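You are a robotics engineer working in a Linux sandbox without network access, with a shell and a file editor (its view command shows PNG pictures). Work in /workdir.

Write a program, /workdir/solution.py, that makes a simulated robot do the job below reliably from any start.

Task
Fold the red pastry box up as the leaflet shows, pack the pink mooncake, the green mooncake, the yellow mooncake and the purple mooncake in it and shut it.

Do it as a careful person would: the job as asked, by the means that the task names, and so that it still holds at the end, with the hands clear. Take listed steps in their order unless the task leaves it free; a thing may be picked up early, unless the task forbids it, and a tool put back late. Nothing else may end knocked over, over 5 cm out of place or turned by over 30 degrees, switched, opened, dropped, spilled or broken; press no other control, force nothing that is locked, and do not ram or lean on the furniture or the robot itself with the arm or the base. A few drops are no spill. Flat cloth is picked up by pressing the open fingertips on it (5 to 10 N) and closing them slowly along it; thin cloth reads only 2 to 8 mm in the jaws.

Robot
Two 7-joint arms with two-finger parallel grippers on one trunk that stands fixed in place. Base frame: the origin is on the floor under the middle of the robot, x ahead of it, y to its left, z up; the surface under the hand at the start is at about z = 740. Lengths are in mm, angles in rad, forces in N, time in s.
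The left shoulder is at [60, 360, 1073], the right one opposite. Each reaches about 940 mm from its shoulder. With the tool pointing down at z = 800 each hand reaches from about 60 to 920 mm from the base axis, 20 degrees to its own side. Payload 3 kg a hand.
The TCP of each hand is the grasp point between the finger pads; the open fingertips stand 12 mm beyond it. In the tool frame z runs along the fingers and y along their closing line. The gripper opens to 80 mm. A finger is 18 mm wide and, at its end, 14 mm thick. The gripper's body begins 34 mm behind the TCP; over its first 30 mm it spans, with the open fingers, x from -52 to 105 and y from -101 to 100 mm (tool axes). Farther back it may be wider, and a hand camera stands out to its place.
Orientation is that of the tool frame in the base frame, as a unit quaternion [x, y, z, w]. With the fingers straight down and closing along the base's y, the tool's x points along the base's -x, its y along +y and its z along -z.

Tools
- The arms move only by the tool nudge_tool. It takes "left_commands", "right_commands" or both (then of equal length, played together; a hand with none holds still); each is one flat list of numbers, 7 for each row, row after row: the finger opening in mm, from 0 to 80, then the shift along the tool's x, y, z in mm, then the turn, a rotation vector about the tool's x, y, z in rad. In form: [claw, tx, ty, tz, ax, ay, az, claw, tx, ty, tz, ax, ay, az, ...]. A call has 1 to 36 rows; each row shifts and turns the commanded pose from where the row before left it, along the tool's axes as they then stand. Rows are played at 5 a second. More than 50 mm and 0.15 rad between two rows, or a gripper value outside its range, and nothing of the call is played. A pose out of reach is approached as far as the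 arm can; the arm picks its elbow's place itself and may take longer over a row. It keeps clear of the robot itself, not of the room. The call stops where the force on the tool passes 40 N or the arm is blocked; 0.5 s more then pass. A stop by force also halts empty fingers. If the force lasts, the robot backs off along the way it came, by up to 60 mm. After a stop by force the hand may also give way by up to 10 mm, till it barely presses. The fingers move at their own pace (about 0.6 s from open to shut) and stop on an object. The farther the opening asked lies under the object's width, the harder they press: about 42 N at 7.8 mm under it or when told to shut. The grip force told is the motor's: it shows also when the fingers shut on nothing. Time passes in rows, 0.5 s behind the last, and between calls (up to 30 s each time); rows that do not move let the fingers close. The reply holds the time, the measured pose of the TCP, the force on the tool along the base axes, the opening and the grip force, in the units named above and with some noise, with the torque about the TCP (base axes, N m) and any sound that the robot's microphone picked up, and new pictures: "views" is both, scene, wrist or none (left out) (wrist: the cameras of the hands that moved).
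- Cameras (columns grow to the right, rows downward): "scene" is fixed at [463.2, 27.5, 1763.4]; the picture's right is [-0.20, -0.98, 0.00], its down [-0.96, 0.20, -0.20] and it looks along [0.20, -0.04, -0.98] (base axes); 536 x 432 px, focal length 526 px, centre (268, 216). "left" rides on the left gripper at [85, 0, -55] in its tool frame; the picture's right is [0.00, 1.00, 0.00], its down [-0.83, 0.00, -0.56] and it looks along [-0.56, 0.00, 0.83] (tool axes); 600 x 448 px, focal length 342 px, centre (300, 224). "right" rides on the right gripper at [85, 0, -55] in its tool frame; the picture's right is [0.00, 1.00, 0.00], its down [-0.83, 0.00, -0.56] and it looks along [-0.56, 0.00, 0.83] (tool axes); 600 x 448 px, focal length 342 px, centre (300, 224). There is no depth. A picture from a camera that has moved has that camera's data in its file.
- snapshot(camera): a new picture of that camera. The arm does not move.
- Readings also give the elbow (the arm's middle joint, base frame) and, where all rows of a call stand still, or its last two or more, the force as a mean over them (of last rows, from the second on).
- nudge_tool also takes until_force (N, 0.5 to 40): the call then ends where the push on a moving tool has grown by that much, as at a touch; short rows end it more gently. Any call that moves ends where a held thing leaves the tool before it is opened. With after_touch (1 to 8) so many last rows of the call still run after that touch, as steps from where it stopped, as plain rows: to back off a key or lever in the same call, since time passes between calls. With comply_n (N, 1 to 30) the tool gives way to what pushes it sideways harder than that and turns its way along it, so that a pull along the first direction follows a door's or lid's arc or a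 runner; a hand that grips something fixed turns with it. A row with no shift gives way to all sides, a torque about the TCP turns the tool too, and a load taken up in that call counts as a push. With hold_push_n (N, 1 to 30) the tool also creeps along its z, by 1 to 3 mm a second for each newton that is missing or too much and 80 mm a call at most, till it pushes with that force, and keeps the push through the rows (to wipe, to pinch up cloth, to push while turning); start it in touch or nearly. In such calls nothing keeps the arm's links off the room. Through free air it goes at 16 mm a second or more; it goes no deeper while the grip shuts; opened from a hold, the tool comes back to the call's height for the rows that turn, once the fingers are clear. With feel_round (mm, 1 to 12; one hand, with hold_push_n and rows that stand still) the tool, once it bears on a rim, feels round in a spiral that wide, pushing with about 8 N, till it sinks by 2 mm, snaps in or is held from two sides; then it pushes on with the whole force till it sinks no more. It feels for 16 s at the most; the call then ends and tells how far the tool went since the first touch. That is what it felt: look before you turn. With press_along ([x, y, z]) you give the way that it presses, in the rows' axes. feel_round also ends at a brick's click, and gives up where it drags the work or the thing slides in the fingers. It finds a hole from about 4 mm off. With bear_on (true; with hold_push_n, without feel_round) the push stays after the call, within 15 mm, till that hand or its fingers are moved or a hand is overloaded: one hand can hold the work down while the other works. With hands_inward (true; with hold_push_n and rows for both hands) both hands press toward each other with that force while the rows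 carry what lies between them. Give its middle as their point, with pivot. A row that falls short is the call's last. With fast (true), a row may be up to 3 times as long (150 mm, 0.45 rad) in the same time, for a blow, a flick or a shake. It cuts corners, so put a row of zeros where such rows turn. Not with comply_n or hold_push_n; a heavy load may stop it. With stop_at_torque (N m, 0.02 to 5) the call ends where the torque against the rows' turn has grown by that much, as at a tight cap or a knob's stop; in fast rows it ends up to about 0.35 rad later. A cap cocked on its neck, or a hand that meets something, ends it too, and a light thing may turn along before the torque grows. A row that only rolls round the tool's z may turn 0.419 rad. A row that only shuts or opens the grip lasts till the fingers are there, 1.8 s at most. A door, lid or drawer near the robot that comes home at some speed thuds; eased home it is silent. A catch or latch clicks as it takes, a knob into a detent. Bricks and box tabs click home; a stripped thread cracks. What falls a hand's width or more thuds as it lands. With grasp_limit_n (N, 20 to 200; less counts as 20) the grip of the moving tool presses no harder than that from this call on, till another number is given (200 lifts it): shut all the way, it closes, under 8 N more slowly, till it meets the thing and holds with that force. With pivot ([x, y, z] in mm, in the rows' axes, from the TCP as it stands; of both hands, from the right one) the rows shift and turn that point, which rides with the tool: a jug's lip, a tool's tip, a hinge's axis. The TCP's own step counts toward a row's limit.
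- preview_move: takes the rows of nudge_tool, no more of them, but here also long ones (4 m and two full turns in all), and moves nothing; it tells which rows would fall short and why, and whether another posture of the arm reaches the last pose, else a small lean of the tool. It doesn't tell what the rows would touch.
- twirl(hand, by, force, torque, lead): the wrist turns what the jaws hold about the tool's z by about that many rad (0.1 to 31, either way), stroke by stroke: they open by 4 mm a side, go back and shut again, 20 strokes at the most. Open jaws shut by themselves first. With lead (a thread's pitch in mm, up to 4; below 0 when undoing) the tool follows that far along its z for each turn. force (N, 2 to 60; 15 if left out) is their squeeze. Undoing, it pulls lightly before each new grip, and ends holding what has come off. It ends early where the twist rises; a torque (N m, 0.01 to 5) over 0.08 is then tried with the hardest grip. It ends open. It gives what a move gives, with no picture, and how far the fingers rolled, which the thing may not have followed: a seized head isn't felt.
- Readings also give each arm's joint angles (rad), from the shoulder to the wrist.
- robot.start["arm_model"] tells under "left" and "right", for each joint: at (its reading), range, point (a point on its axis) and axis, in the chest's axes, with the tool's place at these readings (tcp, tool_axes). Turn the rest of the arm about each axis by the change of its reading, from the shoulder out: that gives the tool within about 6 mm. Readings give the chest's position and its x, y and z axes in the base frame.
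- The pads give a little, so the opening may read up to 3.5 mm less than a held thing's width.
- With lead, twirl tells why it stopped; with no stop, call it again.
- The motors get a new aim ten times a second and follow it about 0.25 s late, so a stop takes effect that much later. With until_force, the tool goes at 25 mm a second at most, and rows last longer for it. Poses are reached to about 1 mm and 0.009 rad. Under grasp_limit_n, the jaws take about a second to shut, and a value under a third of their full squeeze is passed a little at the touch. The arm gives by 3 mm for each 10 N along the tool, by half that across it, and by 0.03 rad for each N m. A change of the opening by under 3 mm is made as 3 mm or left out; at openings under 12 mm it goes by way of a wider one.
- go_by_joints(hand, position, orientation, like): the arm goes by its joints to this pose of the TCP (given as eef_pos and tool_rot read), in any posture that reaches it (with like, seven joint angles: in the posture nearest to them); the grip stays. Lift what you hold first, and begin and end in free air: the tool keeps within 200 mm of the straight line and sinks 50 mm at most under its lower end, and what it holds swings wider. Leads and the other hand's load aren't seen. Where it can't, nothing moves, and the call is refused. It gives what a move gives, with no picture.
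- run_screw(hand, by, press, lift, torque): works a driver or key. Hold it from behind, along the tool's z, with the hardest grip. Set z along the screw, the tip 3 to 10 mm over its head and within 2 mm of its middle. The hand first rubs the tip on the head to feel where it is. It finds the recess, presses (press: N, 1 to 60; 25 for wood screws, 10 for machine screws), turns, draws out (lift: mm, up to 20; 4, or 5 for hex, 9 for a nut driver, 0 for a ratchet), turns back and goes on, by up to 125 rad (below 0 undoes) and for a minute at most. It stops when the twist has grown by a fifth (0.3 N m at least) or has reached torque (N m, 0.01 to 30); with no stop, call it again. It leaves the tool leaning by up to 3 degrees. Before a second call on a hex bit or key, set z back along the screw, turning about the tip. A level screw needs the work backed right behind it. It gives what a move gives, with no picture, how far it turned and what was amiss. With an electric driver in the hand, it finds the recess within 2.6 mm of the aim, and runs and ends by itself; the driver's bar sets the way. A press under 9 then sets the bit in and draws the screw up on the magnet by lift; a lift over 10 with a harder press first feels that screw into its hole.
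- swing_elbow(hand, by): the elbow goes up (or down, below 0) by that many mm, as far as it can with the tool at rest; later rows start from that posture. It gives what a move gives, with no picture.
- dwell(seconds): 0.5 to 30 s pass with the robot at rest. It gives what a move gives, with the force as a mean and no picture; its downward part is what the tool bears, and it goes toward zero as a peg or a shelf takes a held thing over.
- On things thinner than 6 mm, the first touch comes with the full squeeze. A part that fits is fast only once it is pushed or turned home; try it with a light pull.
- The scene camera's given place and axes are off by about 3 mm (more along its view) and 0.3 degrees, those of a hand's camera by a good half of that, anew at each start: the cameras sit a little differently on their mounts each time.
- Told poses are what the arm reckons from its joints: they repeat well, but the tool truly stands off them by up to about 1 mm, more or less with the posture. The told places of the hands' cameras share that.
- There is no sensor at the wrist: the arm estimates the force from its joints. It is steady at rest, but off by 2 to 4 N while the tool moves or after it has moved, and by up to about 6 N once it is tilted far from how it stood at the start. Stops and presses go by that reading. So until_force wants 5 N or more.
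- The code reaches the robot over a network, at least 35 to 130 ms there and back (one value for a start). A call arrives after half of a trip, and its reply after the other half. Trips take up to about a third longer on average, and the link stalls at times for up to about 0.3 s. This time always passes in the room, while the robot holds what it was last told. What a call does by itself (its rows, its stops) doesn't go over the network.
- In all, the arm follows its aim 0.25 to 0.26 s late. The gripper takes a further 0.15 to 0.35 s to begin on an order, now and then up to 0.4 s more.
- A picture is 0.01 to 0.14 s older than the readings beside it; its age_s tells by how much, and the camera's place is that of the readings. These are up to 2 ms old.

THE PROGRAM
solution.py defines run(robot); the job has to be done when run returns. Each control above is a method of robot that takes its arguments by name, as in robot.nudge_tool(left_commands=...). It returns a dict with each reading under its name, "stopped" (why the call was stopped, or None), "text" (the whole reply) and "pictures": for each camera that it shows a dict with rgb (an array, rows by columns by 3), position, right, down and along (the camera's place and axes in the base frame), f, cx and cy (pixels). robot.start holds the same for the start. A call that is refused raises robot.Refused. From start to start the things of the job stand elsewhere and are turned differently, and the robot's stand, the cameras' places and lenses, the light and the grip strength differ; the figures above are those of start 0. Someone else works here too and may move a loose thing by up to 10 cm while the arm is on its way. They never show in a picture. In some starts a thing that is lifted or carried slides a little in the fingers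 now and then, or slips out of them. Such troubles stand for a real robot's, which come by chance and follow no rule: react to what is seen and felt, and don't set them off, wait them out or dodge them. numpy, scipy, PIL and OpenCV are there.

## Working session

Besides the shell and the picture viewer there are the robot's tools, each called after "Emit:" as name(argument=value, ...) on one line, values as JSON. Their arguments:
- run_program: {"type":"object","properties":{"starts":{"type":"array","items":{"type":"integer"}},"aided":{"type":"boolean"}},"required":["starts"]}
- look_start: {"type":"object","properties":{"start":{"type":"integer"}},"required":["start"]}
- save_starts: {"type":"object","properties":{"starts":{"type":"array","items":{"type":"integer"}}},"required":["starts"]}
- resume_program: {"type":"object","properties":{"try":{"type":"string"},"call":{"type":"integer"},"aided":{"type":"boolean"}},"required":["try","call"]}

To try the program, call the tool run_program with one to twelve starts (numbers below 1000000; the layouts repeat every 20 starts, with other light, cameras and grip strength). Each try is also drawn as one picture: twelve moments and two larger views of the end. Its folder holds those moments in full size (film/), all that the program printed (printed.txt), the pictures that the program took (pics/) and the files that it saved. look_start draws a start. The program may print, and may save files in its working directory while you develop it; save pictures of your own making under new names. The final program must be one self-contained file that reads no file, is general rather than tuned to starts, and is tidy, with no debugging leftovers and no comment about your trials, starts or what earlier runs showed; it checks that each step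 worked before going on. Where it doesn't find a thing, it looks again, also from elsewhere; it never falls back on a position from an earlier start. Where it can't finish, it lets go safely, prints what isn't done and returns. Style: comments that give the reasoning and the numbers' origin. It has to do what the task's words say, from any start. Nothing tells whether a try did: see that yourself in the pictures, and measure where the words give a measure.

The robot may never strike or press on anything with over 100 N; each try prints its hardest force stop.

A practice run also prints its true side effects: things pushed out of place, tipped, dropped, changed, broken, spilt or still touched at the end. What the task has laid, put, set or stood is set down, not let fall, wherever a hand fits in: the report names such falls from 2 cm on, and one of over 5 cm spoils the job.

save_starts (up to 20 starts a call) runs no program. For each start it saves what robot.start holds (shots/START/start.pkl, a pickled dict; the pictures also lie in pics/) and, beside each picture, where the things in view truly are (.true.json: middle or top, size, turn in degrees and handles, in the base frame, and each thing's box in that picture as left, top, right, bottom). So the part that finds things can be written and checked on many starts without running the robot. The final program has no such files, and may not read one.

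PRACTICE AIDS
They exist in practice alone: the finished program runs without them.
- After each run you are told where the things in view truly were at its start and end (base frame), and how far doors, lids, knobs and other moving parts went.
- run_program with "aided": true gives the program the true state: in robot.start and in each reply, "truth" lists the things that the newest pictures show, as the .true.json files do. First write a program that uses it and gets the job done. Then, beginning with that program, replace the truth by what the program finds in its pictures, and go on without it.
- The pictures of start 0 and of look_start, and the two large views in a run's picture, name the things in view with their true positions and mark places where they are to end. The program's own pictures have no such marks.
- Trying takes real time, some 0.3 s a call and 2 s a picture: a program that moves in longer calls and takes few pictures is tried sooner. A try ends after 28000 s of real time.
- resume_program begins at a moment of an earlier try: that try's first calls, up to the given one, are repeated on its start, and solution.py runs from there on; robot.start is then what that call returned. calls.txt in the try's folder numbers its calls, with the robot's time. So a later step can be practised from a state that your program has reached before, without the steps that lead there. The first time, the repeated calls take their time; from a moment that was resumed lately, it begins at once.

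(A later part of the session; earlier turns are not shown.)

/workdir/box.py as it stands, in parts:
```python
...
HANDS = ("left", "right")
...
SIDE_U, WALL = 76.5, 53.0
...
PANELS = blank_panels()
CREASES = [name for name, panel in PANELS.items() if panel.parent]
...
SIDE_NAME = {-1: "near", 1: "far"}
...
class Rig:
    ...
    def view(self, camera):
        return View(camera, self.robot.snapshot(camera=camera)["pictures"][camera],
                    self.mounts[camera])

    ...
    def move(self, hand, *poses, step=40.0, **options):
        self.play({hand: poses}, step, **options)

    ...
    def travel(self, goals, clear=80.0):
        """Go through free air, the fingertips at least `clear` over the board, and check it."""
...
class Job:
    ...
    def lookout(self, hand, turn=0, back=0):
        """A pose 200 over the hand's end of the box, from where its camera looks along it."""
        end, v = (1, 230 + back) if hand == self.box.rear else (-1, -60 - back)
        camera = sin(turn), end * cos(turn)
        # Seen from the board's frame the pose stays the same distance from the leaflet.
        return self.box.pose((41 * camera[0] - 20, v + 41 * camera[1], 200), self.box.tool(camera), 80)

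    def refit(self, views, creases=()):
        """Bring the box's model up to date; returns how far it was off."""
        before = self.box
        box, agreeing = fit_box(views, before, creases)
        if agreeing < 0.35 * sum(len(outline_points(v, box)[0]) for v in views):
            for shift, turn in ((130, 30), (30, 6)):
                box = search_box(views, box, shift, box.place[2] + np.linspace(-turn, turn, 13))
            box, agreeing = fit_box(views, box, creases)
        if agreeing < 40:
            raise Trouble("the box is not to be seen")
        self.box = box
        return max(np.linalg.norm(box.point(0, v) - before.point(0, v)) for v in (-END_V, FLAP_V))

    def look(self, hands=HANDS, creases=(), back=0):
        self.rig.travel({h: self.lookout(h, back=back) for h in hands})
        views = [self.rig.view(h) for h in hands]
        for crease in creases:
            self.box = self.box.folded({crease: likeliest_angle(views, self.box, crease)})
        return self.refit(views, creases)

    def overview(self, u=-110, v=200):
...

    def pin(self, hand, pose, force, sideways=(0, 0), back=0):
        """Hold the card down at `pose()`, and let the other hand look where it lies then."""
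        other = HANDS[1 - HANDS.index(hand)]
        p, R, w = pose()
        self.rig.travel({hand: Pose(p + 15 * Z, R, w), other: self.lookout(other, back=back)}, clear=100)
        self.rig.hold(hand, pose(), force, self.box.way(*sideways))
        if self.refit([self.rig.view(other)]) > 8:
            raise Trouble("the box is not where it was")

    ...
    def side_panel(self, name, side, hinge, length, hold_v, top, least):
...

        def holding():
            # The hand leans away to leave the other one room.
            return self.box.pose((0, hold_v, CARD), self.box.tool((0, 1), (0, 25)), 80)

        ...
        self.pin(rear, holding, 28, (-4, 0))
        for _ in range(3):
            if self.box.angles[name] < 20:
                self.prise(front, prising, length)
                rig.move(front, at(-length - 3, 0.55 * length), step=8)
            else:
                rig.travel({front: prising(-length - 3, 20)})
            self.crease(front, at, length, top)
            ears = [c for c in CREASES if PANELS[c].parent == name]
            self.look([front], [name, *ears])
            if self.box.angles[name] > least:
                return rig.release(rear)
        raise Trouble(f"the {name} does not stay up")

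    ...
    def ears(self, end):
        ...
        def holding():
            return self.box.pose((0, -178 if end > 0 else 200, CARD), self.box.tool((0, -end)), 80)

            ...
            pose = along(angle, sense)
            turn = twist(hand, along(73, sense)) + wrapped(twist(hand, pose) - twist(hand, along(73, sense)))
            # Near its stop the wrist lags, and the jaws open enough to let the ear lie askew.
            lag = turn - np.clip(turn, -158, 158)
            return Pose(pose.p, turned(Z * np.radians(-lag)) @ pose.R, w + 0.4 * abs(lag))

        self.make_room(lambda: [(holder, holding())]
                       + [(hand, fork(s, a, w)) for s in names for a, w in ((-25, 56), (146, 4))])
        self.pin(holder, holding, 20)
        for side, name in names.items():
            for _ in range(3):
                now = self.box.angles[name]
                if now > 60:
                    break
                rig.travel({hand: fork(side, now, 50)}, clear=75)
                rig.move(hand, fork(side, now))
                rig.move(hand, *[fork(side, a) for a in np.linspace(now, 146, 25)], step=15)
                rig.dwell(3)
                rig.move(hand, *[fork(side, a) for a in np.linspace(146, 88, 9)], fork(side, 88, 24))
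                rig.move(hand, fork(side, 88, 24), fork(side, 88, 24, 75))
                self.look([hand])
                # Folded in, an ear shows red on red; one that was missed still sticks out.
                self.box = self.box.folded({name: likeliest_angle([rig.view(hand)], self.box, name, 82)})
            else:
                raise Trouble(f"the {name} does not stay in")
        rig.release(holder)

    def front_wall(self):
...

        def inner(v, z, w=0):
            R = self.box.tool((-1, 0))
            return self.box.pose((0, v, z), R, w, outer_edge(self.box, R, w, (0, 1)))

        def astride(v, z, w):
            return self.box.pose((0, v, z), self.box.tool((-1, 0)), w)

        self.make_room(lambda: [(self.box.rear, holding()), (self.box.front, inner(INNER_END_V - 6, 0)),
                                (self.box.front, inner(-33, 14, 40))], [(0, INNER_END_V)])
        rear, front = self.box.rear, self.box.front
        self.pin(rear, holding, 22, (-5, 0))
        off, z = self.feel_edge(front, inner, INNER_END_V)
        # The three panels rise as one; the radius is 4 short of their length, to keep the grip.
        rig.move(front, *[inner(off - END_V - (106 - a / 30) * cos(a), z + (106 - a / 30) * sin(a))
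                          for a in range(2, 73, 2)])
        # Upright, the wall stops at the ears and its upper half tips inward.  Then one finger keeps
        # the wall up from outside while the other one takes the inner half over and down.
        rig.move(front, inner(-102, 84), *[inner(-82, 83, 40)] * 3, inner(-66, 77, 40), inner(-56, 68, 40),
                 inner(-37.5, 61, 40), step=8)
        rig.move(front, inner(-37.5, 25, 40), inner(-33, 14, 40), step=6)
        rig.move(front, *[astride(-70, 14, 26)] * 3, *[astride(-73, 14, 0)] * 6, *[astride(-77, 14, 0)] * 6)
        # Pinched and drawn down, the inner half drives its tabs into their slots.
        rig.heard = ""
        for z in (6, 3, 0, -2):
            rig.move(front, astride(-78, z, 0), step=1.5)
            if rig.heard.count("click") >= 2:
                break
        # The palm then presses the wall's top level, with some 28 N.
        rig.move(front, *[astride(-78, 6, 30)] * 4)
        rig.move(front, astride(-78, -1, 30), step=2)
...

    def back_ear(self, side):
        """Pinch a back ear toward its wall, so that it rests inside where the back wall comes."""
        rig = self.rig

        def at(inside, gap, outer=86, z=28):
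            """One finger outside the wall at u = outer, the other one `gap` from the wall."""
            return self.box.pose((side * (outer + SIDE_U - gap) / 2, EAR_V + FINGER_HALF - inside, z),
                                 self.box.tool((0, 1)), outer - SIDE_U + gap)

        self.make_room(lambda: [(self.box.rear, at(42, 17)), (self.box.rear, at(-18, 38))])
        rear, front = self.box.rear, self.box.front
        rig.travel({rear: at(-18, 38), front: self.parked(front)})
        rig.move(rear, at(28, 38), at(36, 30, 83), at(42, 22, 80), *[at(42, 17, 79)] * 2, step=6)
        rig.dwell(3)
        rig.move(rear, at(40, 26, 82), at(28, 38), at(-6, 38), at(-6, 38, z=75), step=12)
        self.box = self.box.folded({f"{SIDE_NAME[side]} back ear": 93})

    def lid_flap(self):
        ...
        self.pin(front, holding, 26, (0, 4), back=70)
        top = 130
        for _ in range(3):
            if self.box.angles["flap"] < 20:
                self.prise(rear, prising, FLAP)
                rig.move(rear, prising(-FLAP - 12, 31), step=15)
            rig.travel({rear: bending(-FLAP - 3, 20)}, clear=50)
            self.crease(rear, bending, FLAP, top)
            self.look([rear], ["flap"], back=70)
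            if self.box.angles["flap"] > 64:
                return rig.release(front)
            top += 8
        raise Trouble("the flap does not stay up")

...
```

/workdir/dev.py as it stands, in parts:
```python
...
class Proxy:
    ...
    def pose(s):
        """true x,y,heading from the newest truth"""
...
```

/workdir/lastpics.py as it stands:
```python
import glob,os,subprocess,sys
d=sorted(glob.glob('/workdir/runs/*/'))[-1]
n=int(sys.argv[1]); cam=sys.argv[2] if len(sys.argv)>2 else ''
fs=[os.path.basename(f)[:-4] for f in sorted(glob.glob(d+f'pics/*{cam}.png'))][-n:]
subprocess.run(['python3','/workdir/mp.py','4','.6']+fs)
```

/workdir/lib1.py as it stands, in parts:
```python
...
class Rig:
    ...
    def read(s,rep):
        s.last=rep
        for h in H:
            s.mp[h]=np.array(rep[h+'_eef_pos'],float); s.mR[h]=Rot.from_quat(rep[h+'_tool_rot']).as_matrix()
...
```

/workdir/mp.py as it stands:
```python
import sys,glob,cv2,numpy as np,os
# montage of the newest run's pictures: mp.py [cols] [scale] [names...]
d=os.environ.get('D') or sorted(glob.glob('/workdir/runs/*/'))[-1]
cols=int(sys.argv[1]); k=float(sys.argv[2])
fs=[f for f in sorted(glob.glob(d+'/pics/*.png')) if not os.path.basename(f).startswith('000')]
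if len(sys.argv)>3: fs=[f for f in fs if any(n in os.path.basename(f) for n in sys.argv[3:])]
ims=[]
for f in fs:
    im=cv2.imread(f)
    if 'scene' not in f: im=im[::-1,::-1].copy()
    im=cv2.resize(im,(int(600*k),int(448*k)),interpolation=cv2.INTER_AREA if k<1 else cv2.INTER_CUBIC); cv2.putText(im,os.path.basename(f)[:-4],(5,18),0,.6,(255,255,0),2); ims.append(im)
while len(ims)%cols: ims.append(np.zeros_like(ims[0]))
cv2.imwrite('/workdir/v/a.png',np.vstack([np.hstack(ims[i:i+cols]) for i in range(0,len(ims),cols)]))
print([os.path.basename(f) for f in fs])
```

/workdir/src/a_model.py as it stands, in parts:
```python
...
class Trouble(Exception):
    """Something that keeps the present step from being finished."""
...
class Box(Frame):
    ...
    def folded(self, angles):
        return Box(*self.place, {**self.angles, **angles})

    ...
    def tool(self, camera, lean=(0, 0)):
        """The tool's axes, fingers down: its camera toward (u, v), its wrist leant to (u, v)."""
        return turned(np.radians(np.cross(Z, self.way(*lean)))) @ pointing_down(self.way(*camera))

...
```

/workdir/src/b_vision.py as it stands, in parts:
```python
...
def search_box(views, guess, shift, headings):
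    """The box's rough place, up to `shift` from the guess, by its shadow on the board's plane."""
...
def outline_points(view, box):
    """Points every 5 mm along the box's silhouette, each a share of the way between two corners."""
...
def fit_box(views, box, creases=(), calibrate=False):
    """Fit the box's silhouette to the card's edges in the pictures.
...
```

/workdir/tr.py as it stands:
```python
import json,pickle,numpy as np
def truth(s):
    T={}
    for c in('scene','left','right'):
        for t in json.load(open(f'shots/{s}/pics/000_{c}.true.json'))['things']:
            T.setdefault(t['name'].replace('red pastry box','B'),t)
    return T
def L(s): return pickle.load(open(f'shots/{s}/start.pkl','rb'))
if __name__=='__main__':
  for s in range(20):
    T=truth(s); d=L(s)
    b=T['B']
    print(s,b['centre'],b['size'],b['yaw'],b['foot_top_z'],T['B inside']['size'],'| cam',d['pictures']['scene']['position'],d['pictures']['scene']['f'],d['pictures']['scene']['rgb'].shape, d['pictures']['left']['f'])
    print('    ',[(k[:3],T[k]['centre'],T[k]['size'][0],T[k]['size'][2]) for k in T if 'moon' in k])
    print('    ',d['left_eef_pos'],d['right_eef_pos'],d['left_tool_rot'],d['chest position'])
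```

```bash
        rig.move(hand, pose, step=12)
        # The cake meets the pads at an opening of about 46.3.  Each mm less presses some 5 N harder,
        # and it dents at 7, so the jaws are asked for a little less at a time.
        for w in (45.5, 44.8, 44.1):
            rig.move(hand, pose._replace(w=56))
            rig.move(hand, pose._replace(w=w))
            if rig.reply[f"{hand}_grasp_force"] > 0.8:
                break
        rig.move(hand, rig.raised(hand, CARRY_Z), step=15)
        self.check_held(hand, colour)
        return hand

    def check_held(self, hand, colour):
        view, (p, R, _) = self.rig.view(hand), self.rig.measured(hand)
        due = np.zeros(view.size, np.uint8)
        cv2.fillConvexPoly(due, cv2.convexHull(np.int32(cake_silhouette(view, p + TIP * R[:, 2]))), 1)
        if view.shows(colour)[due > 0].mean() < 0.5:
            raise Trouble(f"the {colour} mooncake is not in the hand")
        return view

    def pack(self, colour):
        rig = self.rig
        self.seek(colour)
        if self.is_packed(colour):
            return
        hand = self.pick(colour)
        spots = self.free_spots()
        if not spots:
            raise Trouble("the tray has no free place")
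        # Each hand fills its own end of the tray first.
        spot = min(spots, key=lambda s: s[1] * (-1 if hand == self.box.rear else 1) - s[0] / 10)
        w = rig.aim[hand].w
        rig.travel({hand: self.setting(hand, spot, CARRY_Z, w)}, clear=CARRY_Z)
        self.refit([self.check_held(hand, colour), rig.view("scene")])
        low = CARD + CAKE_HEIGHT / 2
        rig.move(hand, self.setting(hand, spot, CARRY_Z, w), self.setting(hand, spot, low + 10, w), step=12)
        rig.move(hand, self.setting(hand, spot, low - 0.5, w), step=3)
        rig.move(hand, self.setting(hand, spot, low - 0.5, 54))
        rig.move(hand, self.setting(hand, spot, 90, 54), step=15)
        self.seek(colour)
        if not self.is_packed(colour):
            raise Trouble(f"the {colour} mooncake is not in the box")

    # --- shutting

    def rim_hold(self, z=RIM + 1.5):
        """The front hand on the front wall's top, leaning out of the lid's way."""
        return self.box.pose((0, -79, z), self.box.tool((0, -1), (0, -45)), 60, (FINGER_HALF, 0, TIP))

    def behind_lid(self, v, z, lean):
        """Shut fingers behind the lid, by the edge of their tips that points to the tray."""
        return self.box.pose((0, v, z), self.box.tool((0, 1), (0, lean)), 0, (-FINGER_HALF, 0, TIP))

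    def across_lid(self, place, lean, w):
        """The jaws along the box, by the inner edge of the fingertip nearer to the front."""
        R = self.box.tool((-1, 0), (0, lean))
        return self.box.pose((0, *place), R, w, (0, -w / 2 * np.sign(R[:, 1] @ self.box.v), TIP))

    def room_to_pack_and_shut(self):
        def poses():
            rear, front = self.box.rear, self.box.front
            return ([(h, self.setting(h, s, 14, 54)) for h in HANDS for s in SPOTS]
                    + [(front, self.rim_hold()), (rear, self.behind_lid(290, 35, 38)),
                       (rear, self.across_lid((10, 56), 8, 80)), (rear, self.across_lid((20, 110), 45, 80))])

        self.make_room(poses)

    def back_wall(self):
        """Break the back wall's crease in, lifting the lid by its near wing; the lid then stays ajar."""
        rig, box = self.rig, self.box
        u = -WING_U - 27 * cos(box.angles["near wing"])

        def at(angle, w, up=0):
            # The grip lies 123 from the crease and 27 up the wing; the wrist turns along in part.
            r = 123 + min(angle / 10, 1)
            place = u, END_V + r * cos(angle) - 27 * sin(angle), 1.5 + r * sin(angle) + 27 * cos(angle) + up
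            return box.pose(place, box.tool((0, 1), (0, -0.6 * angle)), w, (0, 0, 3))

        rig.travel({box.rear: at(0, 24)})
        rig.move(box.rear, at(0, 0))
        rig.move(box.rear, *[at(a, 0) for a in range(4, 57, 4)])
        rig.dwell(3)
        rig.move(box.rear, at(56, 20))
        rig.move(box.rear, at(56, 20, 40))

    def raise_lid(self):
        """Feel for the lid's end from behind and push the back wall upright and the lid over."""
        rig, hand = self.rig, self.box.rear
        rig.travel({hand: self.behind_lid(310, 170, 10)})
        rig.travel({hand: self.behind_lid(290, 35, 38)}, clear=0)
        for v in np.arange(287.5, 255, -2.5):
            rig.move(hand, self.behind_lid(v, 35, 38))
            held_back = rig.give(hand) @ self.box.v
            if held_back > 1.5:
                break
        else:
            raise Trouble("the lid's end was not felt")
        # The end touches the finger's slanting back, `up` from its tip and 207.5 from the crease.
        tip, finger = np.array([v + held_back - END_V, 33.5]), np.array([sin(38), cos(38)])
        up = -tip @ finger + np.sqrt((tip @ finger) ** 2 - tip @ tip + 207.5 ** 2)
        start = np.degrees(np.arctan2(*(tip + up * finger)[::-1]))

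        def at(wall, bend, r, lean):
            """The fingertip r along the lid, the back wall at `wall` and the lid bent by `bend`."""
            lid = wall + bend
            slope = max(lid, 90 - lean)
            return self.behind_lid(
                END_V + WALL * cos(wall) + LID * cos(lid) + 1.5 * sin(lid) - (LID - r) * cos(slope),
                1.5 + WALL * sin(wall) + LID * sin(lid) - 1.5 * cos(lid) - (LID - r) * sin(slope), lean)

        rig.move(hand, *[at(a, min(8, a - start + 3), np.interp(a, [start, 50, 60, 88], [LID - up, 128, 128, 96]),
                            np.interp(a, [45, 75], [38, 48])) for a in np.linspace(start, 90, 16)[1:]])
        rig.move(hand, *[at(90, bend, 96, np.interp(bend, [20, 50], [48, 40])) for bend in range(11, 51, 3)])

    def lower_lid(self):
        """One finger presses the lid down, its mate keeps the back wall up; the other hand tucks the flap."""
        rig, box = self.rig, self.box
        rear, front = box.rear, box.front

        def on_lid(ajar, r):
            return np.array([END_V - r * cos(ajar) + 1.5 * sin(ajar), RIM + 0.2 + r * sin(ajar) + 1.5 * cos(ajar)])

        def clamp(ajar, gap=0.3):
            """One fingertip behind the back wall, 47 high, and the other one, 80 away, on the lid."""
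            heel, way = np.array([END_V + 1.5 + gap, 47.0]), np.array([-cos(ajar), sin(ajar)])
            off = on_lid(ajar, 0) - heel
            toe = on_lid(ajar, -off @ way + np.sqrt((off @ way) ** 2 - off @ off + 80 ** 2))
            return self.across_lid(toe, np.degrees(np.arctan2(toe[1] - heel[1], heel[0] - toe[0])), 80)

        def tucking(v, z):
            return box.pose((0, v, z), box.tool((0, -1), (0, -38)), 60, (-FINGER_HALF, 0, TIP))

        rig.move(rear, self.across_lid(on_lid(40, 87), 40, 0))
        rig.move(rear, *[self.across_lid(on_lid(40, 87 - 3 * k), 40, 16 * k) for k in (1, 2, 3, 4, 5, 5)])
        rig.move(rear, clamp(40, 4), clamp(38, 2), clamp(35, 1.5), clamp(33, 1))
        rig.move(front, self.rim_hold(61), tucking(-100, 80), tucking(-112, 90), step=10)
        rig.move(rear, *[clamp(ajar) for ajar in np.linspace(31, 20, 6)])
        # At 20 the flap's end hangs just over the front wall: it is pushed in and goes down behind it.
        rig.move(front, tucking(-85, 88), tucking(-65, 84), step=4)
        rig.play({front: [tucking(-65 - 0.65 * k, 84 - 3.1 * k) for k in range(1, 6)],
                  rear: [clamp(20 - 1.3 * k) for k in range(1, 6)]})
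        rig.move(front, tucking(-82, 72), tucking(-115, 85), step=6)
        rig.move(rear, *[clamp(ajar) for ajar in np.linspace(12, -3, 10)])
        rig.dwell(4)
        rig.move(rear, clamp(0, 2), clamp(3, 4), step=2)
        rig.move(rear, rig.raised(rear, 75), step=5)

    def shut(self):
        self.overview()
        self.pin(self.box.front, self.rim_hold, 22)
        self.back_wall()
        self.raise_lid()
        self.lower_lid()
        self.box = self.box.folded({"back wall": 90, "lid": 90, "flap": 87})
        self.rig.dwell(5)
        self.look(HANDS, ["lid"])
        if abs(self.box.angles["lid"] - 90) > 5:
            raise Trouble("the lid does not stay shut")

    # --- the whole

    def let_go(self):
        """Take both hands up and off the work."""
        for hand in HANDS:
            self.rig.settle(hand)
            self.rig.move(hand, self.rig.raised(hand, 120), step=12)

    def steps(self):
        yield "looking the table over", self.survey
        for side in (-1, 1):
            yield f"the {SIDE_NAME[side]} side wall", partial(self.side_wall, side)
        yield "the front ears", partial(self.ears, -1)
        yield "the back ears", partial(self.ears, 1)
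        yield "the front wall", self.front_wall
        for side in (-1, 1):
            yield f"setting the {SIDE_NAME[side]} back ear", partial(self.back_ear, side)
        for side in (-1, 1):
            yield f"the {SIDE_NAME[side]} lid wing", partial(self.wing, side)
        yield "the lid's flap", self.lid_flap
        yield "placing the box for packing", self.room_to_pack_and_shut
        for colour in CAKES:
            yield f"packing the {colour} mooncake", partial(self.pack, colour)
        yield "shutting the box", self.shut

    def attempt(self, name, step):
        for _ in range(3):
            try:
                step()
                return True
            except Trouble as trouble:
                print(f"{name}: {trouble}")
                self.let_go()
        return False


def run(robot):
    job = Job(robot)
    steps = list(job.steps())
    for done, (name, step) in enumerate(steps):
        if not job.attempt(name, step):
            print("Not done:", ", ".join(name for name, _ in steps[done:]))
            return
    print("The box is folded, packed and shut.")
E
python3 - <<'E'
s=open('src/b_vision.py').read()
s=s.replace('''def find_board(''','''def likeliest_angle(views, box, crease, expected=90):
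    """The crease's angle whose silhouette covers most card and least wood."""
    maps = [1.0 * v.shows("card") - v.shows("board", "table") for v in views]
    angles = np.arange(-70 if "ear" in crease else 0, 125, 4)
    scores = np.array([sum((v.silhouette(box.folded({crease: a}).corners()) * m).sum()
                           for v, m in zip(views, maps)) for a in angles])
    # Among angles that the pictures can't tell apart, the one nearest to that expected is taken.
    return float(angles[np.argmax(scores - 3 * np.abs(angles - expected))])


def find_board(''')
open('src/b_vision.py','w').write(s)
s=open('src/a_model.py').read()
s=s.replace("from collections import namedtuple\n","from collections import namedtuple\nfrom functools import partial\n")
open('src/a_model.py','w').write(s)
s=open('src/e_job.py').read()
s=s.replace('''def finger_on_card(''','''# Four cakes lie 7 apart round the middle of the tray, which the doubled front wall shifts by 2.
SPOTS = [np.array([u, 2.0 + v]) for u in (-27, 27) for v in (-27, 27)]
CARRY_Z = RIM + CAKE_HEIGHT / 2 + 9  # fingertips at this height take a cake over the rim

def finger_on_card(''',1)
open('src/e_job.py','w').write(s)
E
cat > mk <<'E'
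#!/bin/bash
cd /workdir; cat src/[a-f]_*.py > box.py; python3 -m pyflakes box.py 2>/dev/null; python3 -m py_compile box.py
E
chmod +x mk; ./mk
cat > solution.py <<'E'
import sys; sys.path.insert(0,'/workdir')
import dev
def run(robot): dev.main(robot)
E
cat >> dev.py <<'E'
def true_angles(P,box):
    far='r' if np.cos(np.radians(P.T['box']['yaw']))>0 else 'l'; near='l' if far=='r' else 'r'
    N={'front wall':'FW','wall top':'WT','inner wall':'IW','back wall':'BW','lid':'LID','flap':'FL'}
    for s,k in (('near',near),('far',far)): N.update({s+' wall':k+'S',s+' wing':k+'W',s+' front ear':k+'FE',s+' back ear':k+'BE'})
    return {n:P.T[k]['now'] for n,k in N.items() if k in P.T}
def main(robot,first=0,last=99,setup=None,tries=None):
    M,P=load(robot); Job=M['Job']; refit=Job.refit; plan=M['plan_place']
    def refit2(self,views,creases=()):
        r=refit(self,views,creases); tp=P.pose(); o='FIT moved %.1f'%r
        if tp is not None:
            e=self.box.place-tp; A=true_angles(P,self.box); o+=' err %.1f,%.1f,%.1f '%(e[0],e[1],M['wrapped'](e[2]))
            o+=' '.join('%s %.0f(%.0f)'%(c,self.box.angles[c],A.get(c,-999)) for c in creases)
        else: o+=' '+' '.join('%s %.0f'%(c,self.box.angles[c]) for c in creases)
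        log(o); pickle.dump(dict(place=self.box.place,angles=self.box.angles,mounts=self.rig.mounts,board=self.board.place,leaflet=self.leaflet.place,cakes=self.cakes),open(f's{P.n:03d}.pkl','wb'))
        return r
    def plan2(*a):
        r=plan(*a); log('PLAN',r and '%.0f,%.0f,%.0fdeg'%(r[0].real,r[0].imag,np.degrees(r[1]))); return r
    Job.refit=refit2; M['plan_place']=plan2
    job=Job(P)
    if setup: setup(M,P,job)
    for i,(name,step) in list(enumerate(job.steps()))[first:last]:
        log('STEP',i,name,'call',P.n)
        if not job.attempt(name,step): log('FAILED',name); break
        if i==0: log('FIT survey err',job.box.place-P.pose() if P.pose() is not None else '', 'leaflet',job.board.local(job.leaflet.origin),list(job.cakes))
    else: log('DONE')
    P.snapshot(camera='scene')
def restore(run,n):
    def setup(M,P,job):
        import glob
        f=[f for f in sorted(glob.glob(f'/workdir/runs/{run}/s[0-9]*.pkl')) if int(f[-7:-4])<=n][-1]; S=pickle.load(open(f,'rb'))
        job.box=M['Box'](*S['place'],S['angles']); job.board=M['Frame'](*S['board']); job.leaflet=M['Frame'](*S['leaflet']); job.cakes=S['cakes']; P.n=n
        for c in S['mounts']: job.rig.mounts[c][:]=S['mounts'][c]
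        for h in M['HANDS']: job.rig.aim[h]=job.rig.measured(h)._replace(w=float(np.clip(round(job.rig.measured(h).w),0,80)))
    return setup
E
cat > smoke.py <<'E'
# runs every step's code on the mock, with sensing stubbed, to catch plain errors
import os,sys,numpy as np,time
from mock import Mock
from tr import *
from outl import pose
import dev
n=int(sys.argv[1]); m=Mock(n); T=truth(n); x,y,a=pose(T); os.makedirs('/tmp/mock',exist_ok=True); os.chdir('/tmp/mock'); os.system('rm -f /tmp/mock/*')
M,P=dev.load(m,False); Job=M['Job']; job=Job(P); Z=M['Z']
V=[job.rig.view(c) for c in ('scene','left','right')]
job.box=M['Box'](x,y,a+90); job.board=M['find_board'](V,job.box); job.leaflet=M['find_leaflet'](V,job.board)
job.cakes={c:np.array(T[c+' mooncake']['centre']) for c in M['CAKES'] if c+' mooncake' in T}
job.cakes.setdefault('green',np.array([500,-350,760.]))
Job.refit=lambda s,v,c=():0; Job.note_cakes=lambda s,v:s.cakes; Job.sighting=lambda s,v,c:s.cakes[c]; Job.check_held=lambda s,h,c:None
M['Rig'].view=lambda s,c:None; M['Rig'].force=lambda s,h:Z*20
M['likeliest_angle']=lambda v,b,c,e=90: (-20 if e==90 else 82) if 'ear' in c else 75 if c=='flap' else 90
Job.feel_edge=lambda s,h,at,e:(s.rig.travel({h:at(e-6,6)}),(0,0))[1]
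plan=M['plan_place']; out=[]
def plan2(*a):
    t=time.time(); r=plan(*a)
    if r: out.append('%s:%.0f,%.0f,%.0f'%(cur,r[0].real,r[0].imag,np.degrees(r[1])))
    if M.get('LACK') and not r and M['LACK'][0]>1: out.append('%s LACK %.0f %s'%(cur,*M['LACK']))
    return r
M['plan_place']=plan2
give=M['Rig'].give; M['Rig'].give=lambda s,h: give(s,h)+(2*job.box.v if cur==16 else 0)
play=M['Rig'].play; worst=[0,0]
def play2(s,paths,*a,**k):
    for h,ps in paths.items():
        for p in ps: worst[0]=max(worst[0],M['stretch'](h,p.p,p.R[:,2])); worst[1]=max(worst[1],abs(M['twist'](h,p)))
    play(s,paths,*a,**k); s.heard+='click'
    if cur>=12 and cur<16 and ps[-1].w==54: job.cakes[M['CAKES'][cur-12]]=ps[-1].p*[1,1,0]+763*Z
M['Rig'].play=play2
for cur,(name,step) in list(enumerate(job.steps()))[1:]:
    worst[:]=0,0; step()
    if worst[0]>695 or worst[1]>159: out.append('%s!%.0f,%.0f'%(cur,*worst))
print(n,P.n,' '.join(out))
E
python3 - <<'E'
s=open('/workdir/dev.py').read()
s=s.replace("exec(compile(open('/workdir/box.py').read(),","src=open('/workdir/box.py').read().replace('    return (shift[best], turn[best]) if','    globals()[\"LACK\"]=(lack[stay],np.flatnonzero(spare[stay]<0)); return (shift[best], turn[best]) if'); exec(compile(src,")
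s=s.replace("np.degrees(r[1]))); return r","np.degrees(r[1])),'lack',*M['LACK']); return r")
open('/workdir/dev.py','w').write(s)
E
time python3 smoke.py 3
```

```text
Traceback (most recent call last):
  File "/workdir/smoke.py", line 33, in <module>
    worst[:]=0,0; step()
                  ~~~~^^
  File "/workdir/box.py", line 974, in side_wall
    self.side_panel(f"{SIDE_NAME[side]} wall", side, (SIDE_U, 45), WALL, 165, 168, 82)
    ~~~~~~~~~~~~~~~^^^^^^^^^^^^^^^^^^^^^^^^^^^^^^^^^^^^^^^^^^^^^^^^^^^^^^^^^^^^^^^^^^^
  File "/workdir/box.py", line 971, in side_panel
    raise Trouble(f"the {name} does not stay up")
box.Trouble: the near wall does not stay up

real	0m2.694s
user	0m2.612s
sys	0m0.272s
```

```bash
cd /workdir; sed -i 's/-70 if "ear" in crease else 0/-70 if crease.endswith(" ear") else 0/' src/b_vision.py; sed -i "s/if 'ear' in c else/if ' ear' in c else/" smoke.py; ./mk; time python3 smoke.py 3 && for s in 0 1 2 4 5 6 7 8 9 10 11 12 13 14 15 16 17 18 19; do python3 smoke.py $s 2>&1 | tail -1 | cut -c1-330; done
```

```text
3 262 9:-8,-10,0 9!696,74
0 278 2:-16,-10,0 8:0,0,19 9:-92,-80,0 9!699,76
1 286 4:-12,10,0 7:-12,10,0 8:0,-30,0 11:-32,10,-4
2 262 2:-16,0,0
4 270 2:-24,0,0 9:-16,-30,-4 9!697,69
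5 278 8:-8,0,4 9:-12,0,-2 9!697,73 11:0,10,-2 14!698,70
6 286 2:-28,-10,-12 2!699,72 8:36,20,2 9:-60,-120,2 9!699,75 11:40,50,-12
7 270 2:-12,0,0 9:-28,-10,0 9!698,74
8 286 4:-12,10,0 7:-8,10,0 8:4,10,0 11:-8,10,0
9 278 2:-8,0,0 8:-8,-40,0 11:-52,20,0
10 278 2:-24,0,0 8:8,-20,0 11:-12,10,-8
11 294 2:-12,0,0 4:-40,40,0 7:-8,10,0 8:32,0,8 11:-24,40,-8
12 262 9:12,40,0
13 262 8:8,0,-14
14 270 1:36,0,-6 9:-12,-10,0 9!696,72
15 270 2:-20,-10,-4 2!698,71 9:-56,-60,4 9!698,71
16 254 
17 262 9:-12,-10,-8
18 270 2:-28,0,0 8:0,-30,0
19 286 1:56,-20,-24 2!695,80 8:8,0,-8 9:-36,-90,8 9!696,80 11:0,0,8
real	0m10.638s
user	0m10.091s
sys	0m0.824s
```

Emit:
run_program(starts=[3], aided=true)

```text
start 3: the program ran to its end; ended at 269 s after 144 calls; force stops 0; side effects: pastry box left side is still touched; picture: runs/056_start3/film.png
truly, at the start (base frame, mm): red pastry box middle [587.0, 116.0, 750.0], turned 180.0 degrees; pink mooncake middle [513.0, 362.0, 760.0], turned 149.0 degrees; red pastry box inside top [587.0, 114.0, 752.0], turned 180.0 degrees; green mooncake middle [546.0, -371.0, 757.0], turned -61.0 degrees; yellow mooncake middle [737.0, 293.0, 760.0], turned -5.0 degrees; purple mooncake middle [748.0, -278.0, 759.0], turned -95.0 degrees; red pastry box lid flap middle [585.0, -194.0, 750.0], turned to 0.0 degrees (shut 90.0, open 0.0); red pastry box right lid wing middle [493.0, -98.0, 750.0], turned to 0.0 degrees (shut 90.0, open 0.0); red pastry box lid middle [585.0, -95.0, 750.0], turned to 0.0 degrees (shut 90.0, open 0.0); red pastry box left lid wing middle [678.0, -99.0, 750.0], turned to 0.0 degrees (shut 90.0, open 0.0); red pastry box right back ear middle [483.0, 9.0, 750.0], turned to 0.0 degrees (shut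 90.0, open 0.0); red pastry box back wall middle [586.0, 8.0, 750.0], turned to -0.0 degrees (shut 90.0, open 0.0); red pastry box right front ear middle [484.0, 224.0, 750.0], turned to -0.0 degrees (shut 90.0, open 0.0); maple pastry board middle [586.0, 22.0, 744.0], turned -90.0 degrees; red pastry box inner wall middle [588.0, 283.0, 750.0], turned to 0.0 degrees (shut 90.0, open 0.0); red pastry box wall top middle [588.0, 254.0, 750.0], turned to 0.0 degrees (shut 90.0, open 0.0)
truly, at the end (base frame, mm): red pastry box middle [455.0, -158.0, 910.0], turned 109.0 degrees; pink mooncake middle [514.0, 362.0, 760.0], turned 149.0 degrees; red pastry box inside top [454.0, -157.0, 913.0], turned 109.0 degrees; green mooncake middle [547.0, -372.0, 757.0], turned -61.0 degrees; yellow mooncake middle [737.0, 293.0, 760.0], turned -5.0 degrees; purple mooncake middle [750.0, -278.0, 759.0], turned -96.0 degrees; red pastry box left back ear middle [413.0, -227.0, 1028.0], turned to -10.3 degrees (shut 90.0, open 0.0); red pastry box left side middle [495.0, -223.0, 959.0], turned to 66.3 degrees (shut 90.0, open 0.0); red pastry box back wall middle [372.0, -157.0, 980.0], turned to -1.9 degrees (shut 90.0, open 0.0); red pastry box left front ear middle [557.0, -194.0, 904.0], turned to 81.5 degrees (shut 90.0, open 0.0); red pastry box right side middle [446.0, -77.0, 900.0], turned to 88.2 degrees (shut 90.0, open 0.0); red pastry box right back ear middle [362.0, -68.0, 964.0], turned to -19.8 degrees (shut 90.0, open 0.0); red pastry box inner wall middle [560.0, -130.0, 891.0], turned to 61.7 degrees (shut 90.0, open 0.0); red pastry box left lid wing middle [316.0, -240.0, 1079.0], turned to 0.3 degrees (shut 90.0, open 0.0); red pastry box lid middle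 [290.0, -159.0, 1043.0], turned to -0.8 degrees (shut 90.0, open 0.0); red pastry box front wall middle [542.0, -149.0, 860.0], turned to 49.7 degrees (shut 90.0, open 0.0)
truly, parts that move: red pastry box lid flap turns from 90 (shut) to 0 (open) degrees: 0 at the start, 0 to 0 on the way, 0 at the end; red pastry box right lid wing turns from 90 (shut) to 0 (open) degrees: 0 at the start, 0 to 0.1 on the way, 0.1 at the end; red pastry box lid turns from 90 (shut) to 0 (open) degrees: 0 at the start, -0.8 to 0.8 on the way, -0.8 at the end; red pastry box left lid wing turns from 90 (shut) to 0 (open) degrees: 0 at the start, 0 to 0.3 on the way, 0.3 at the end; red pastry box right back ear turns from 90 (shut) to 0 (open) degrees: 0 at the start, -46.2 to 0 on the way, -19.8 at the end; red pastry box back wall turns from 90 (shut) to 0 (open) degrees: -0 at the start, -1.9 to 2.1 on the way, -1.9 at the end; red pastry box right front ear turns from 90 (shut) to 0 (open) degrees: -0 at the start, -45.9 to 144.4 on the way, 86.1 at the end; red pastry box inner wall turns from 90 (shut) to 0 (open) degrees: 0 at the start, 0 to 113.9 on the way, 61.7 at the end
the front wall: the front wall's tabs did not take
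the front wall: the box is not to be seen
the front wall: the box is not to be seen
```

```bash
cd /workdir; G="STEP|FIT|PRINT|STOP|FAIL|DONE|heard|PLAN [-0-9]" W=150 ./lg
```

```text
/workdir/runs/056_start3/
STEP 0 looking the table over call 0
FIT survey err [-0.8  0.3 -0.2] leaflet [250.  90.   0.] ['pink', 'green', 'yellow', 'purple']
STEP 1 the near side wall call 10
FIT moved 0.4 err -0.9,0.7,-0.0 
FIT moved 0.5 err -0.7,0.4,0.0 
FIT moved 6.0 err -0.5,-0.1,-0.0 near wall 92(89) near front ear -20(-20) near back ear 90(-20)
STEP 2 the far side wall call 32
FIT moved 1.9 err -0.6,0.9,0.0 
PLAN -12,0,-1deg lack 3.7643198437912426 [8]
FIT moved 3.5 err -0.7,0.4,0.2 
FIT moved 0.4 err -0.9,0.1,0.1 
FIT moved 7.4 err -0.9,0.3,0.1 far wall 90(87) far front ear -11(-10) far back ear 90(-10)
STEP 3 the front ears call 66
FIT moved 0.9 err -0.7,0.6,-0.1 
FIT moved 0.3 err -0.8,0.5,0.1 
FIT moved 1.3 err -0.6,1.1,0.1 
FIT moved 0.7 err -0.6,0.7,0.2 
STEP 4 the back ears call 94
FIT moved 1.0 err -0.5,0.3,-0.0 
FIT moved 0.8 err -1.1,0.3,0.2 
STEP 5 the front wall call 104
FIT moved 0.8 err -0.6,0.5,0.0 
FIT moved 0.6 err -1.1,0.6,0.1 
FIT moved 2.9 err -1.4,1.0,0.3 front wall 52(51)
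PRINT the front wall: the front wall's tabs did not take
PRINT the front wall: the box is not to be seen
PRINT the front wall: the box is not to be seen
FAILED the front wall
the front wall: the front wall's tabs did not take
the front wall: the box is not to be seen
the front wall: the box is not to be seen
```

```bash
cd /workdir; sed -n '/^STEP 5/,$p' runs/056*/log.txt | cut -c1-190 | head -44; python3 lastpics.py 12 >/dev/null
```

```text
STEP 5 the front wall call 104
105 travel<overview:601 t209 l e0,-2,0 F1,0,-1 r e0,1,0 F1,-1,1 | 
106 overview<make_room:830 t0 left | 
107 overview<make_room:830 t0 right | 
FIT moved 0.8 err -0.6,0.5,0.0 
PLAN None lack 0.0 []
108 travel<pin:601 t215 l e0,0,0 F-1,-1,-2 r e-1,0,0 F2,-2,3 | 
109 hold<pin:613 t216 r e0,1,0 F2,0,2 | 
110 hold<pin:616 t217 r e1,1,4 F2,-1,9 | lS=84
111 hold<pin:618 t217 r e2,1,8 F1,-4,14 | 
112 pin<front_wall:889 t0 left | 
FIT moved 0.6 err -1.1,0.6,0.1 
113 travel<feel_edge:601 t222 l e-1,0,0 F1,0,-1 (r e2,1,8 F2,-4,14 | 
114 feel_edge<front_wall:901 t224 l e0,-1,2 F-1,1,5 (r e2,1,8 F2,-3,14 | 
115 feel_edge<front_wall:909 t226 l e0,2,0 F0,8,1 (r e2,1,8 F2,-4,14 | 
116 feel_edge<front_wall:909 t227 l e0,3,0 F-2,11,0 (r e2,0,8 F2,-6,14 | 
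117 front_wall:1046 t234 l e0,-1,0 F0,2,1 (r e3,-1,7 F2,-6,14 | IW=11 WT=26 FW=54 lFE=84 box=574,114,750,181,t0
118 front_wall:1050 t238 l e1,0,0 F2,4,2 (r e2,-1,7 F1,-7,14 | IW=17 WT=67 FW=91 rFE=100 lFE=101
119 front_wall:1052 t240 l e1,-2,0 F0,-1,1 w40.5/1.0 (r e1,-1,7 F0,-6,15 | IW=86 WT=62 FW=88 rFE=89 lFE=89 lS=87
120 front_wall:1053 t243 l e1,-1,-1 F1,-2,-1 w9.2/21.3 (r e2,0,7 F1,-3,15 | IW=114 WT=66 FW=90
121 front_wall:1057 t245 l e1,-2,7 F-4,-1,14 w9.2/20.8 (r e2,0,7 F1,-3,14 | 
122 front_wall:1057 t246 l e1,-2,10 F-6,0,21 w9.2/21.0 (r e2,0,7 F2,-3,14 | 
123 front_wall:1057 t247 l e2,-2,12 F-9,1,27 w9.2/20.7 (r e1,0,7 F2,-2,14 | 
124 front_wall:1057 t248 l e2,-2,14 F-8,1,30 w9.2/20.9 (r e1,0,7 F2,-3,14 | WT=68
125 front_wall:1061 t249 l e2,-2,6 F-1,-2,10 w30.5/0.6 (r e1,0,7 F1,-3,15 | IW=96 WT=71
126 front_wall:1062 t251 l e2,-2,12 F-8,1,26 w30.8/1.2 (r e1,1,7 F1,-3,14 | IW=85 WT=82 rS=89 lS=89
127 front_wall:1063 t252 l e1,0,0 F2,1,-2 (r e2,1,7 F3,-3,13 | IW=66 WT=42 FW=51 rFE=86 lFE=86 box=575,116,750,180,t0
128 travel<look:601 t256 l e1,-1,-1 F0,0,-2 (r e2,1,7 F2,-3,14 | 
129 look<front_wall:820 t0 left | 
FIT moved 2.9 err -1.4,1.0,0.3 front wall 52(51)
130 release<front_wall:625 t257 r e0,1,0 F2,-2,1 | 
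131 release<front_wall:626 t258 r e0,0,-1 F0,-4,1 | IW=64 lFE=82 lS=73 box=580,116,783,180,t17
PRINT the front wall: the front wall's tabs did not take
132 let_go:1340 t259 l e0,0,0 F0,0,-2 | 
133 let_go:1340 t260 r e0,1,0 F3,-1,2 | WT=40 lS=70 box=583,116,790,180,t20
134 travel<overview:601 t264 l e0,0,0 F1,1,-1 r e-1,1,0 F1,0,0 | lS=66 box=455,-158,910,108,t48
135 overview<make_room:830 t0 left | 
136 overview<make_room:830 t0 right | 
PRINT the front wall: the box is not to be seen
137 let_go:1340 t265 l e0,0,0 F1,1,-1 | 
138 let_go:1340 t266 r e0,0,0 F1,0,0 | 
139 travel<overview:601 t268 l e0,-1,-1 F0,0,-1 r e0,1,0 F0,-1,-1 | 
140 overview<make_room:830 t0 left | 
141 overview<make_room:830 t0 right | 
```

View /workdir/v/a.png

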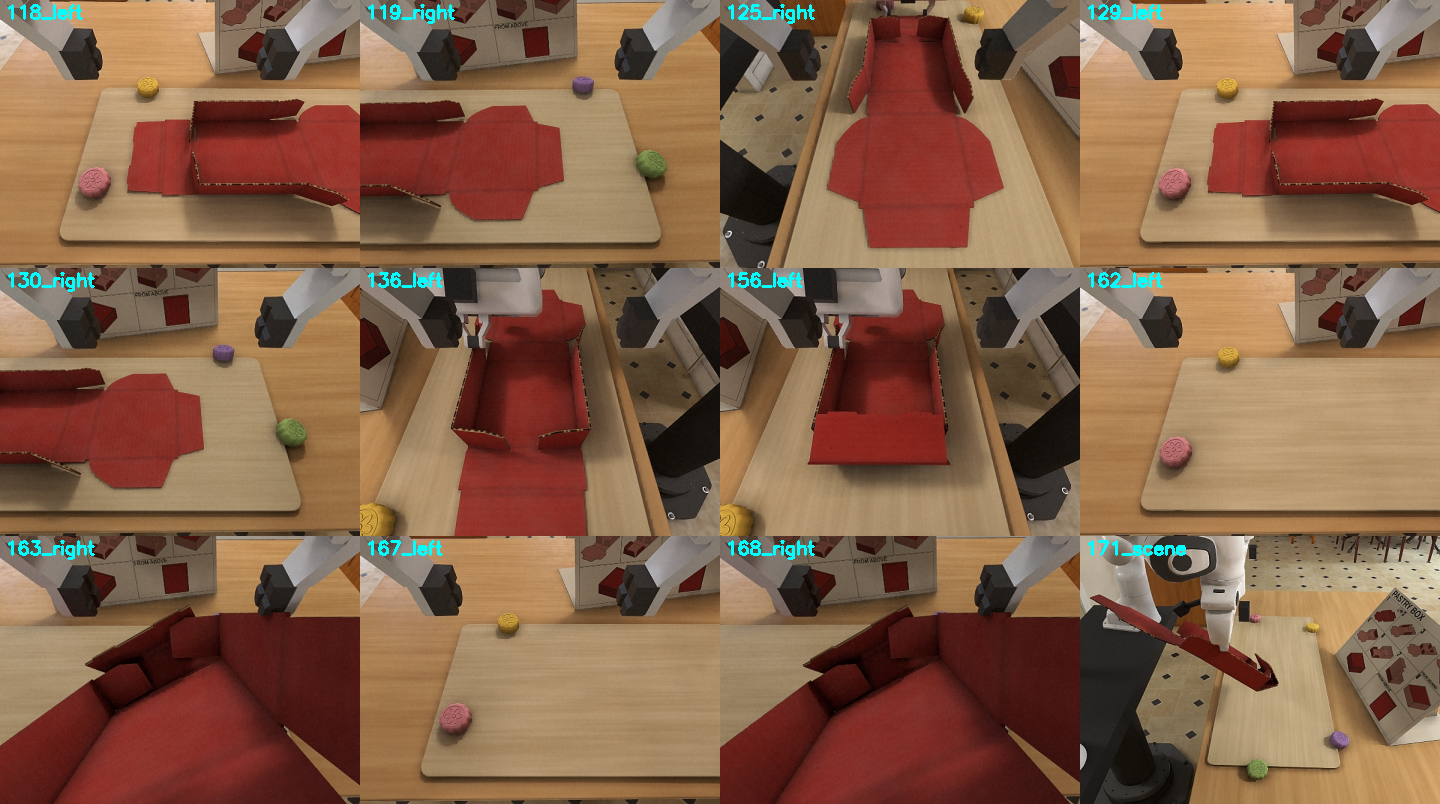

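```bash
cd /workdir; cat > ed.py <<'E'
def sub(f,a,b,n=1):
    p='/workdir/src/'+f+'.py'; s=open(p).read(); assert s.count(a)>=1,(f,a[:60]); assert n==0 or s.count(a)==n,(s.count(a),a[:60]); open(p,'w').write(s.replace(a,b))
def between(f,a,b,new):
    p='/workdir/src/'+f+'.py'; s=open(p).read(); i=s.index(a); j=s.index(b,i) if b else len(s); open(p,'w').write(s[:i]+new+s[j:])
E
python3 - <<'E'
from ed import *
sub('b_vision','def likeliest_angle(views, box, crease, expected=90):','def likeliest_angle(views, box, crease):')
sub('b_vision','''the one nearest to that expected is taken.
    return float(angles[np.argmax(scores - 3 * np.abs(angles - expected))])''','''the one nearest to the model's is taken.
    return float(angles[np.argmax(scores - 3 * np.abs(angles - box.angles[crease]))])''')
sub('e_job','''        before = self.box
        box, agreeing = fit_box(views, before, creases)
        if agreeing < 0.35 * sum(len(outline_points(v, box)[0]) for v in views):
            for shift, turn in ((130, 30), (30, 6)):
                box = search_box(views, box, shift, box.place[2] + np.linspace(-turn, turn, 13))
            box, agreeing = fit_box(views, box, creases)
        if agreeing < 40:
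            raise Trouble("the box is not to be seen")
''','''        before = box = self.box
        for _ in range(2):
            for crease in creases:
                box = box.folded({crease: likeliest_angle(views, box, crease)})
            box, agreeing = fit_box(views, box, creases)
            if agreeing > 0.35 * sum(len(outline_points(v, box)[0]) for v in views):
                break
            box = before
            for shift, turn in ((130, 30), (30, 6)):
                box = search_box(views, box, shift, box.place[2] + np.linspace(-turn, turn, 13))
        else:
            raise Trouble("the box is not to be seen")
''')
sub('e_job','''        views = [self.rig.view(h) for h in hands]
        for crease in creases:
            self.box = self.box.folded({crease: likeliest_angle(views, self.box, crease)})
        return self.refit(views, creases)
''','''        self.refit([self.rig.view(h) for h in hands], creases)

    def expect(self, angles):
        self.box = self.box.folded(angles)
''')
sub('e_job','''            ears = [c for c in CREASES if PANELS[c].parent == name]
            self.look([front], [name, *ears])
''','''            # Bent so far over, a wall pushes its ears against the card and splays them.
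            ears = [c for c in CREASES if PANELS[c].parent == name]
            self.expect({name: 90, **dict.fromkeys(ears, -18)})
            self.look([front], [name, *ears])
''')
sub('e_job','''        self.pin(holder, holding, 20)
''','''        self.pin(holder, holding, 20, creases=list(names.values()))
''')
sub('e_job','sideways=(0, 0), back=0):','sideways=(0, 0), back=0, creases=()):')
sub('e_job','self.refit([self.rig.view(other)]) > 8','self.refit([self.rig.view(other)], creases) > 8')
sub('e_job','''                self.look([hand])
                # Folded in, an ear shows red on red; one that was missed still sticks out.
                self.box = self.box.folded({name: likeliest_angle([rig.view(hand)], self.box, name, 82)})
''','''                # Folded in, an ear shows red on red; one that was missed still sticks out.
                self.expect({name: 82})
                self.look([hand], [name])
''')
between('e_job','''        def holding():
            # Inside the tray''','''        def inner(''','''        def holding(w=0, z=43):
            # Inside the tray there is no room, so the rear hand takes the far wall by its rim.
            return self.box.pose((SIDE_U, 58, z), self.box.tool((0, 1), (0, 40)), w, (0, 0, 6))

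''')
sub('e_job','''        self.pin(rear, holding, 22, (-5, 0))
''','''        rig.travel({rear: holding(30), front: self.lookout(front)}, clear=100)
        rig.move(rear, holding())
        rig.move(rear, holding(z=38), step=2)
        self.refit([rig.view(front)])
''')
between('e_job','''        # Pinched and drawn down''','''    def back_ear''','''        # The front wall's top pulls the side walls upright by their ears, so they are set free.
        rig.move(rear, holding(z=42))
        rig.move(rear, holding(24, 42))
        rig.move(rear, holding(24, 110), step=20)
        # Pinched and drawn down, the inner half drives its tabs into their slots.
        rig.heard = ""
        for v in (-78, -79.5, -76.5, -78):
            for z in (9, 6, 3, 0, -2):
                rig.move(front, astride(v, z, 0), step=1.5)
                if "click" in rig.heard:
                    break
            else:
                rig.move(front, astride(v, 12, 0), *[astride(v, 12, 14)] * 3, *[astride(v, 16, 0)] * 6, step=4)
                continue
            break
        # The palm then presses the wall's top level, with some 28 N.
        rig.move(front, astride(-78, 9, 0), *[astride(-78, 9, 30)] * 4)
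        rig.move(front, astride(-78, -1, 30), step=2)
        rig.move(front, astride(-78, 90, 30))
        self.expect({c: 90 for c in CREASES if "front" in c or c in ("wall top", "inner wall")})
        self.look(HANDS, ["front wall"])
        if abs(self.box.angles["front wall"] - 90) > 8:
            raise Trouble("the front wall's tabs did not take")

''')
sub('e_job','self.box = self.box.folded({f"{SIDE_NAME[side]} back ear": 93})','self.expect({f"{SIDE_NAME[side]} back ear": 93})')
sub('e_job','''            self.look([rear], ["flap"], back=70)''','''            self.expect({"flap": 74})
            self.look([rear], ["flap"], back=70)''')
sub('f_pack','self.box = self.box.folded({"back wall": 90, "lid": 90, "flap": 87})','self.expect({"back wall": 90, "lid": 90, "flap": 87})')
E
sed -i "s/^M\['likeliest_angle'\].*//; s/Job.refit=lambda s,v,c=():0/Job.refit=lambda s,v,c=():0/" smoke.py; ./mk; python3 smoke.py 3
cat > solution.py <<'E'
import sys; sys.path.insert(0,'/workdir')
import dev
def run(robot):
    def setup(M,P,job):
        dev.restore('056_start3',94)(M,P,job); job.expect({'near back ear':-18,'far back ear':-18})
    dev.main(robot,4,setup=setup)
E
```

```text
3 261 9:-8,-10,0 9!696,74
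```

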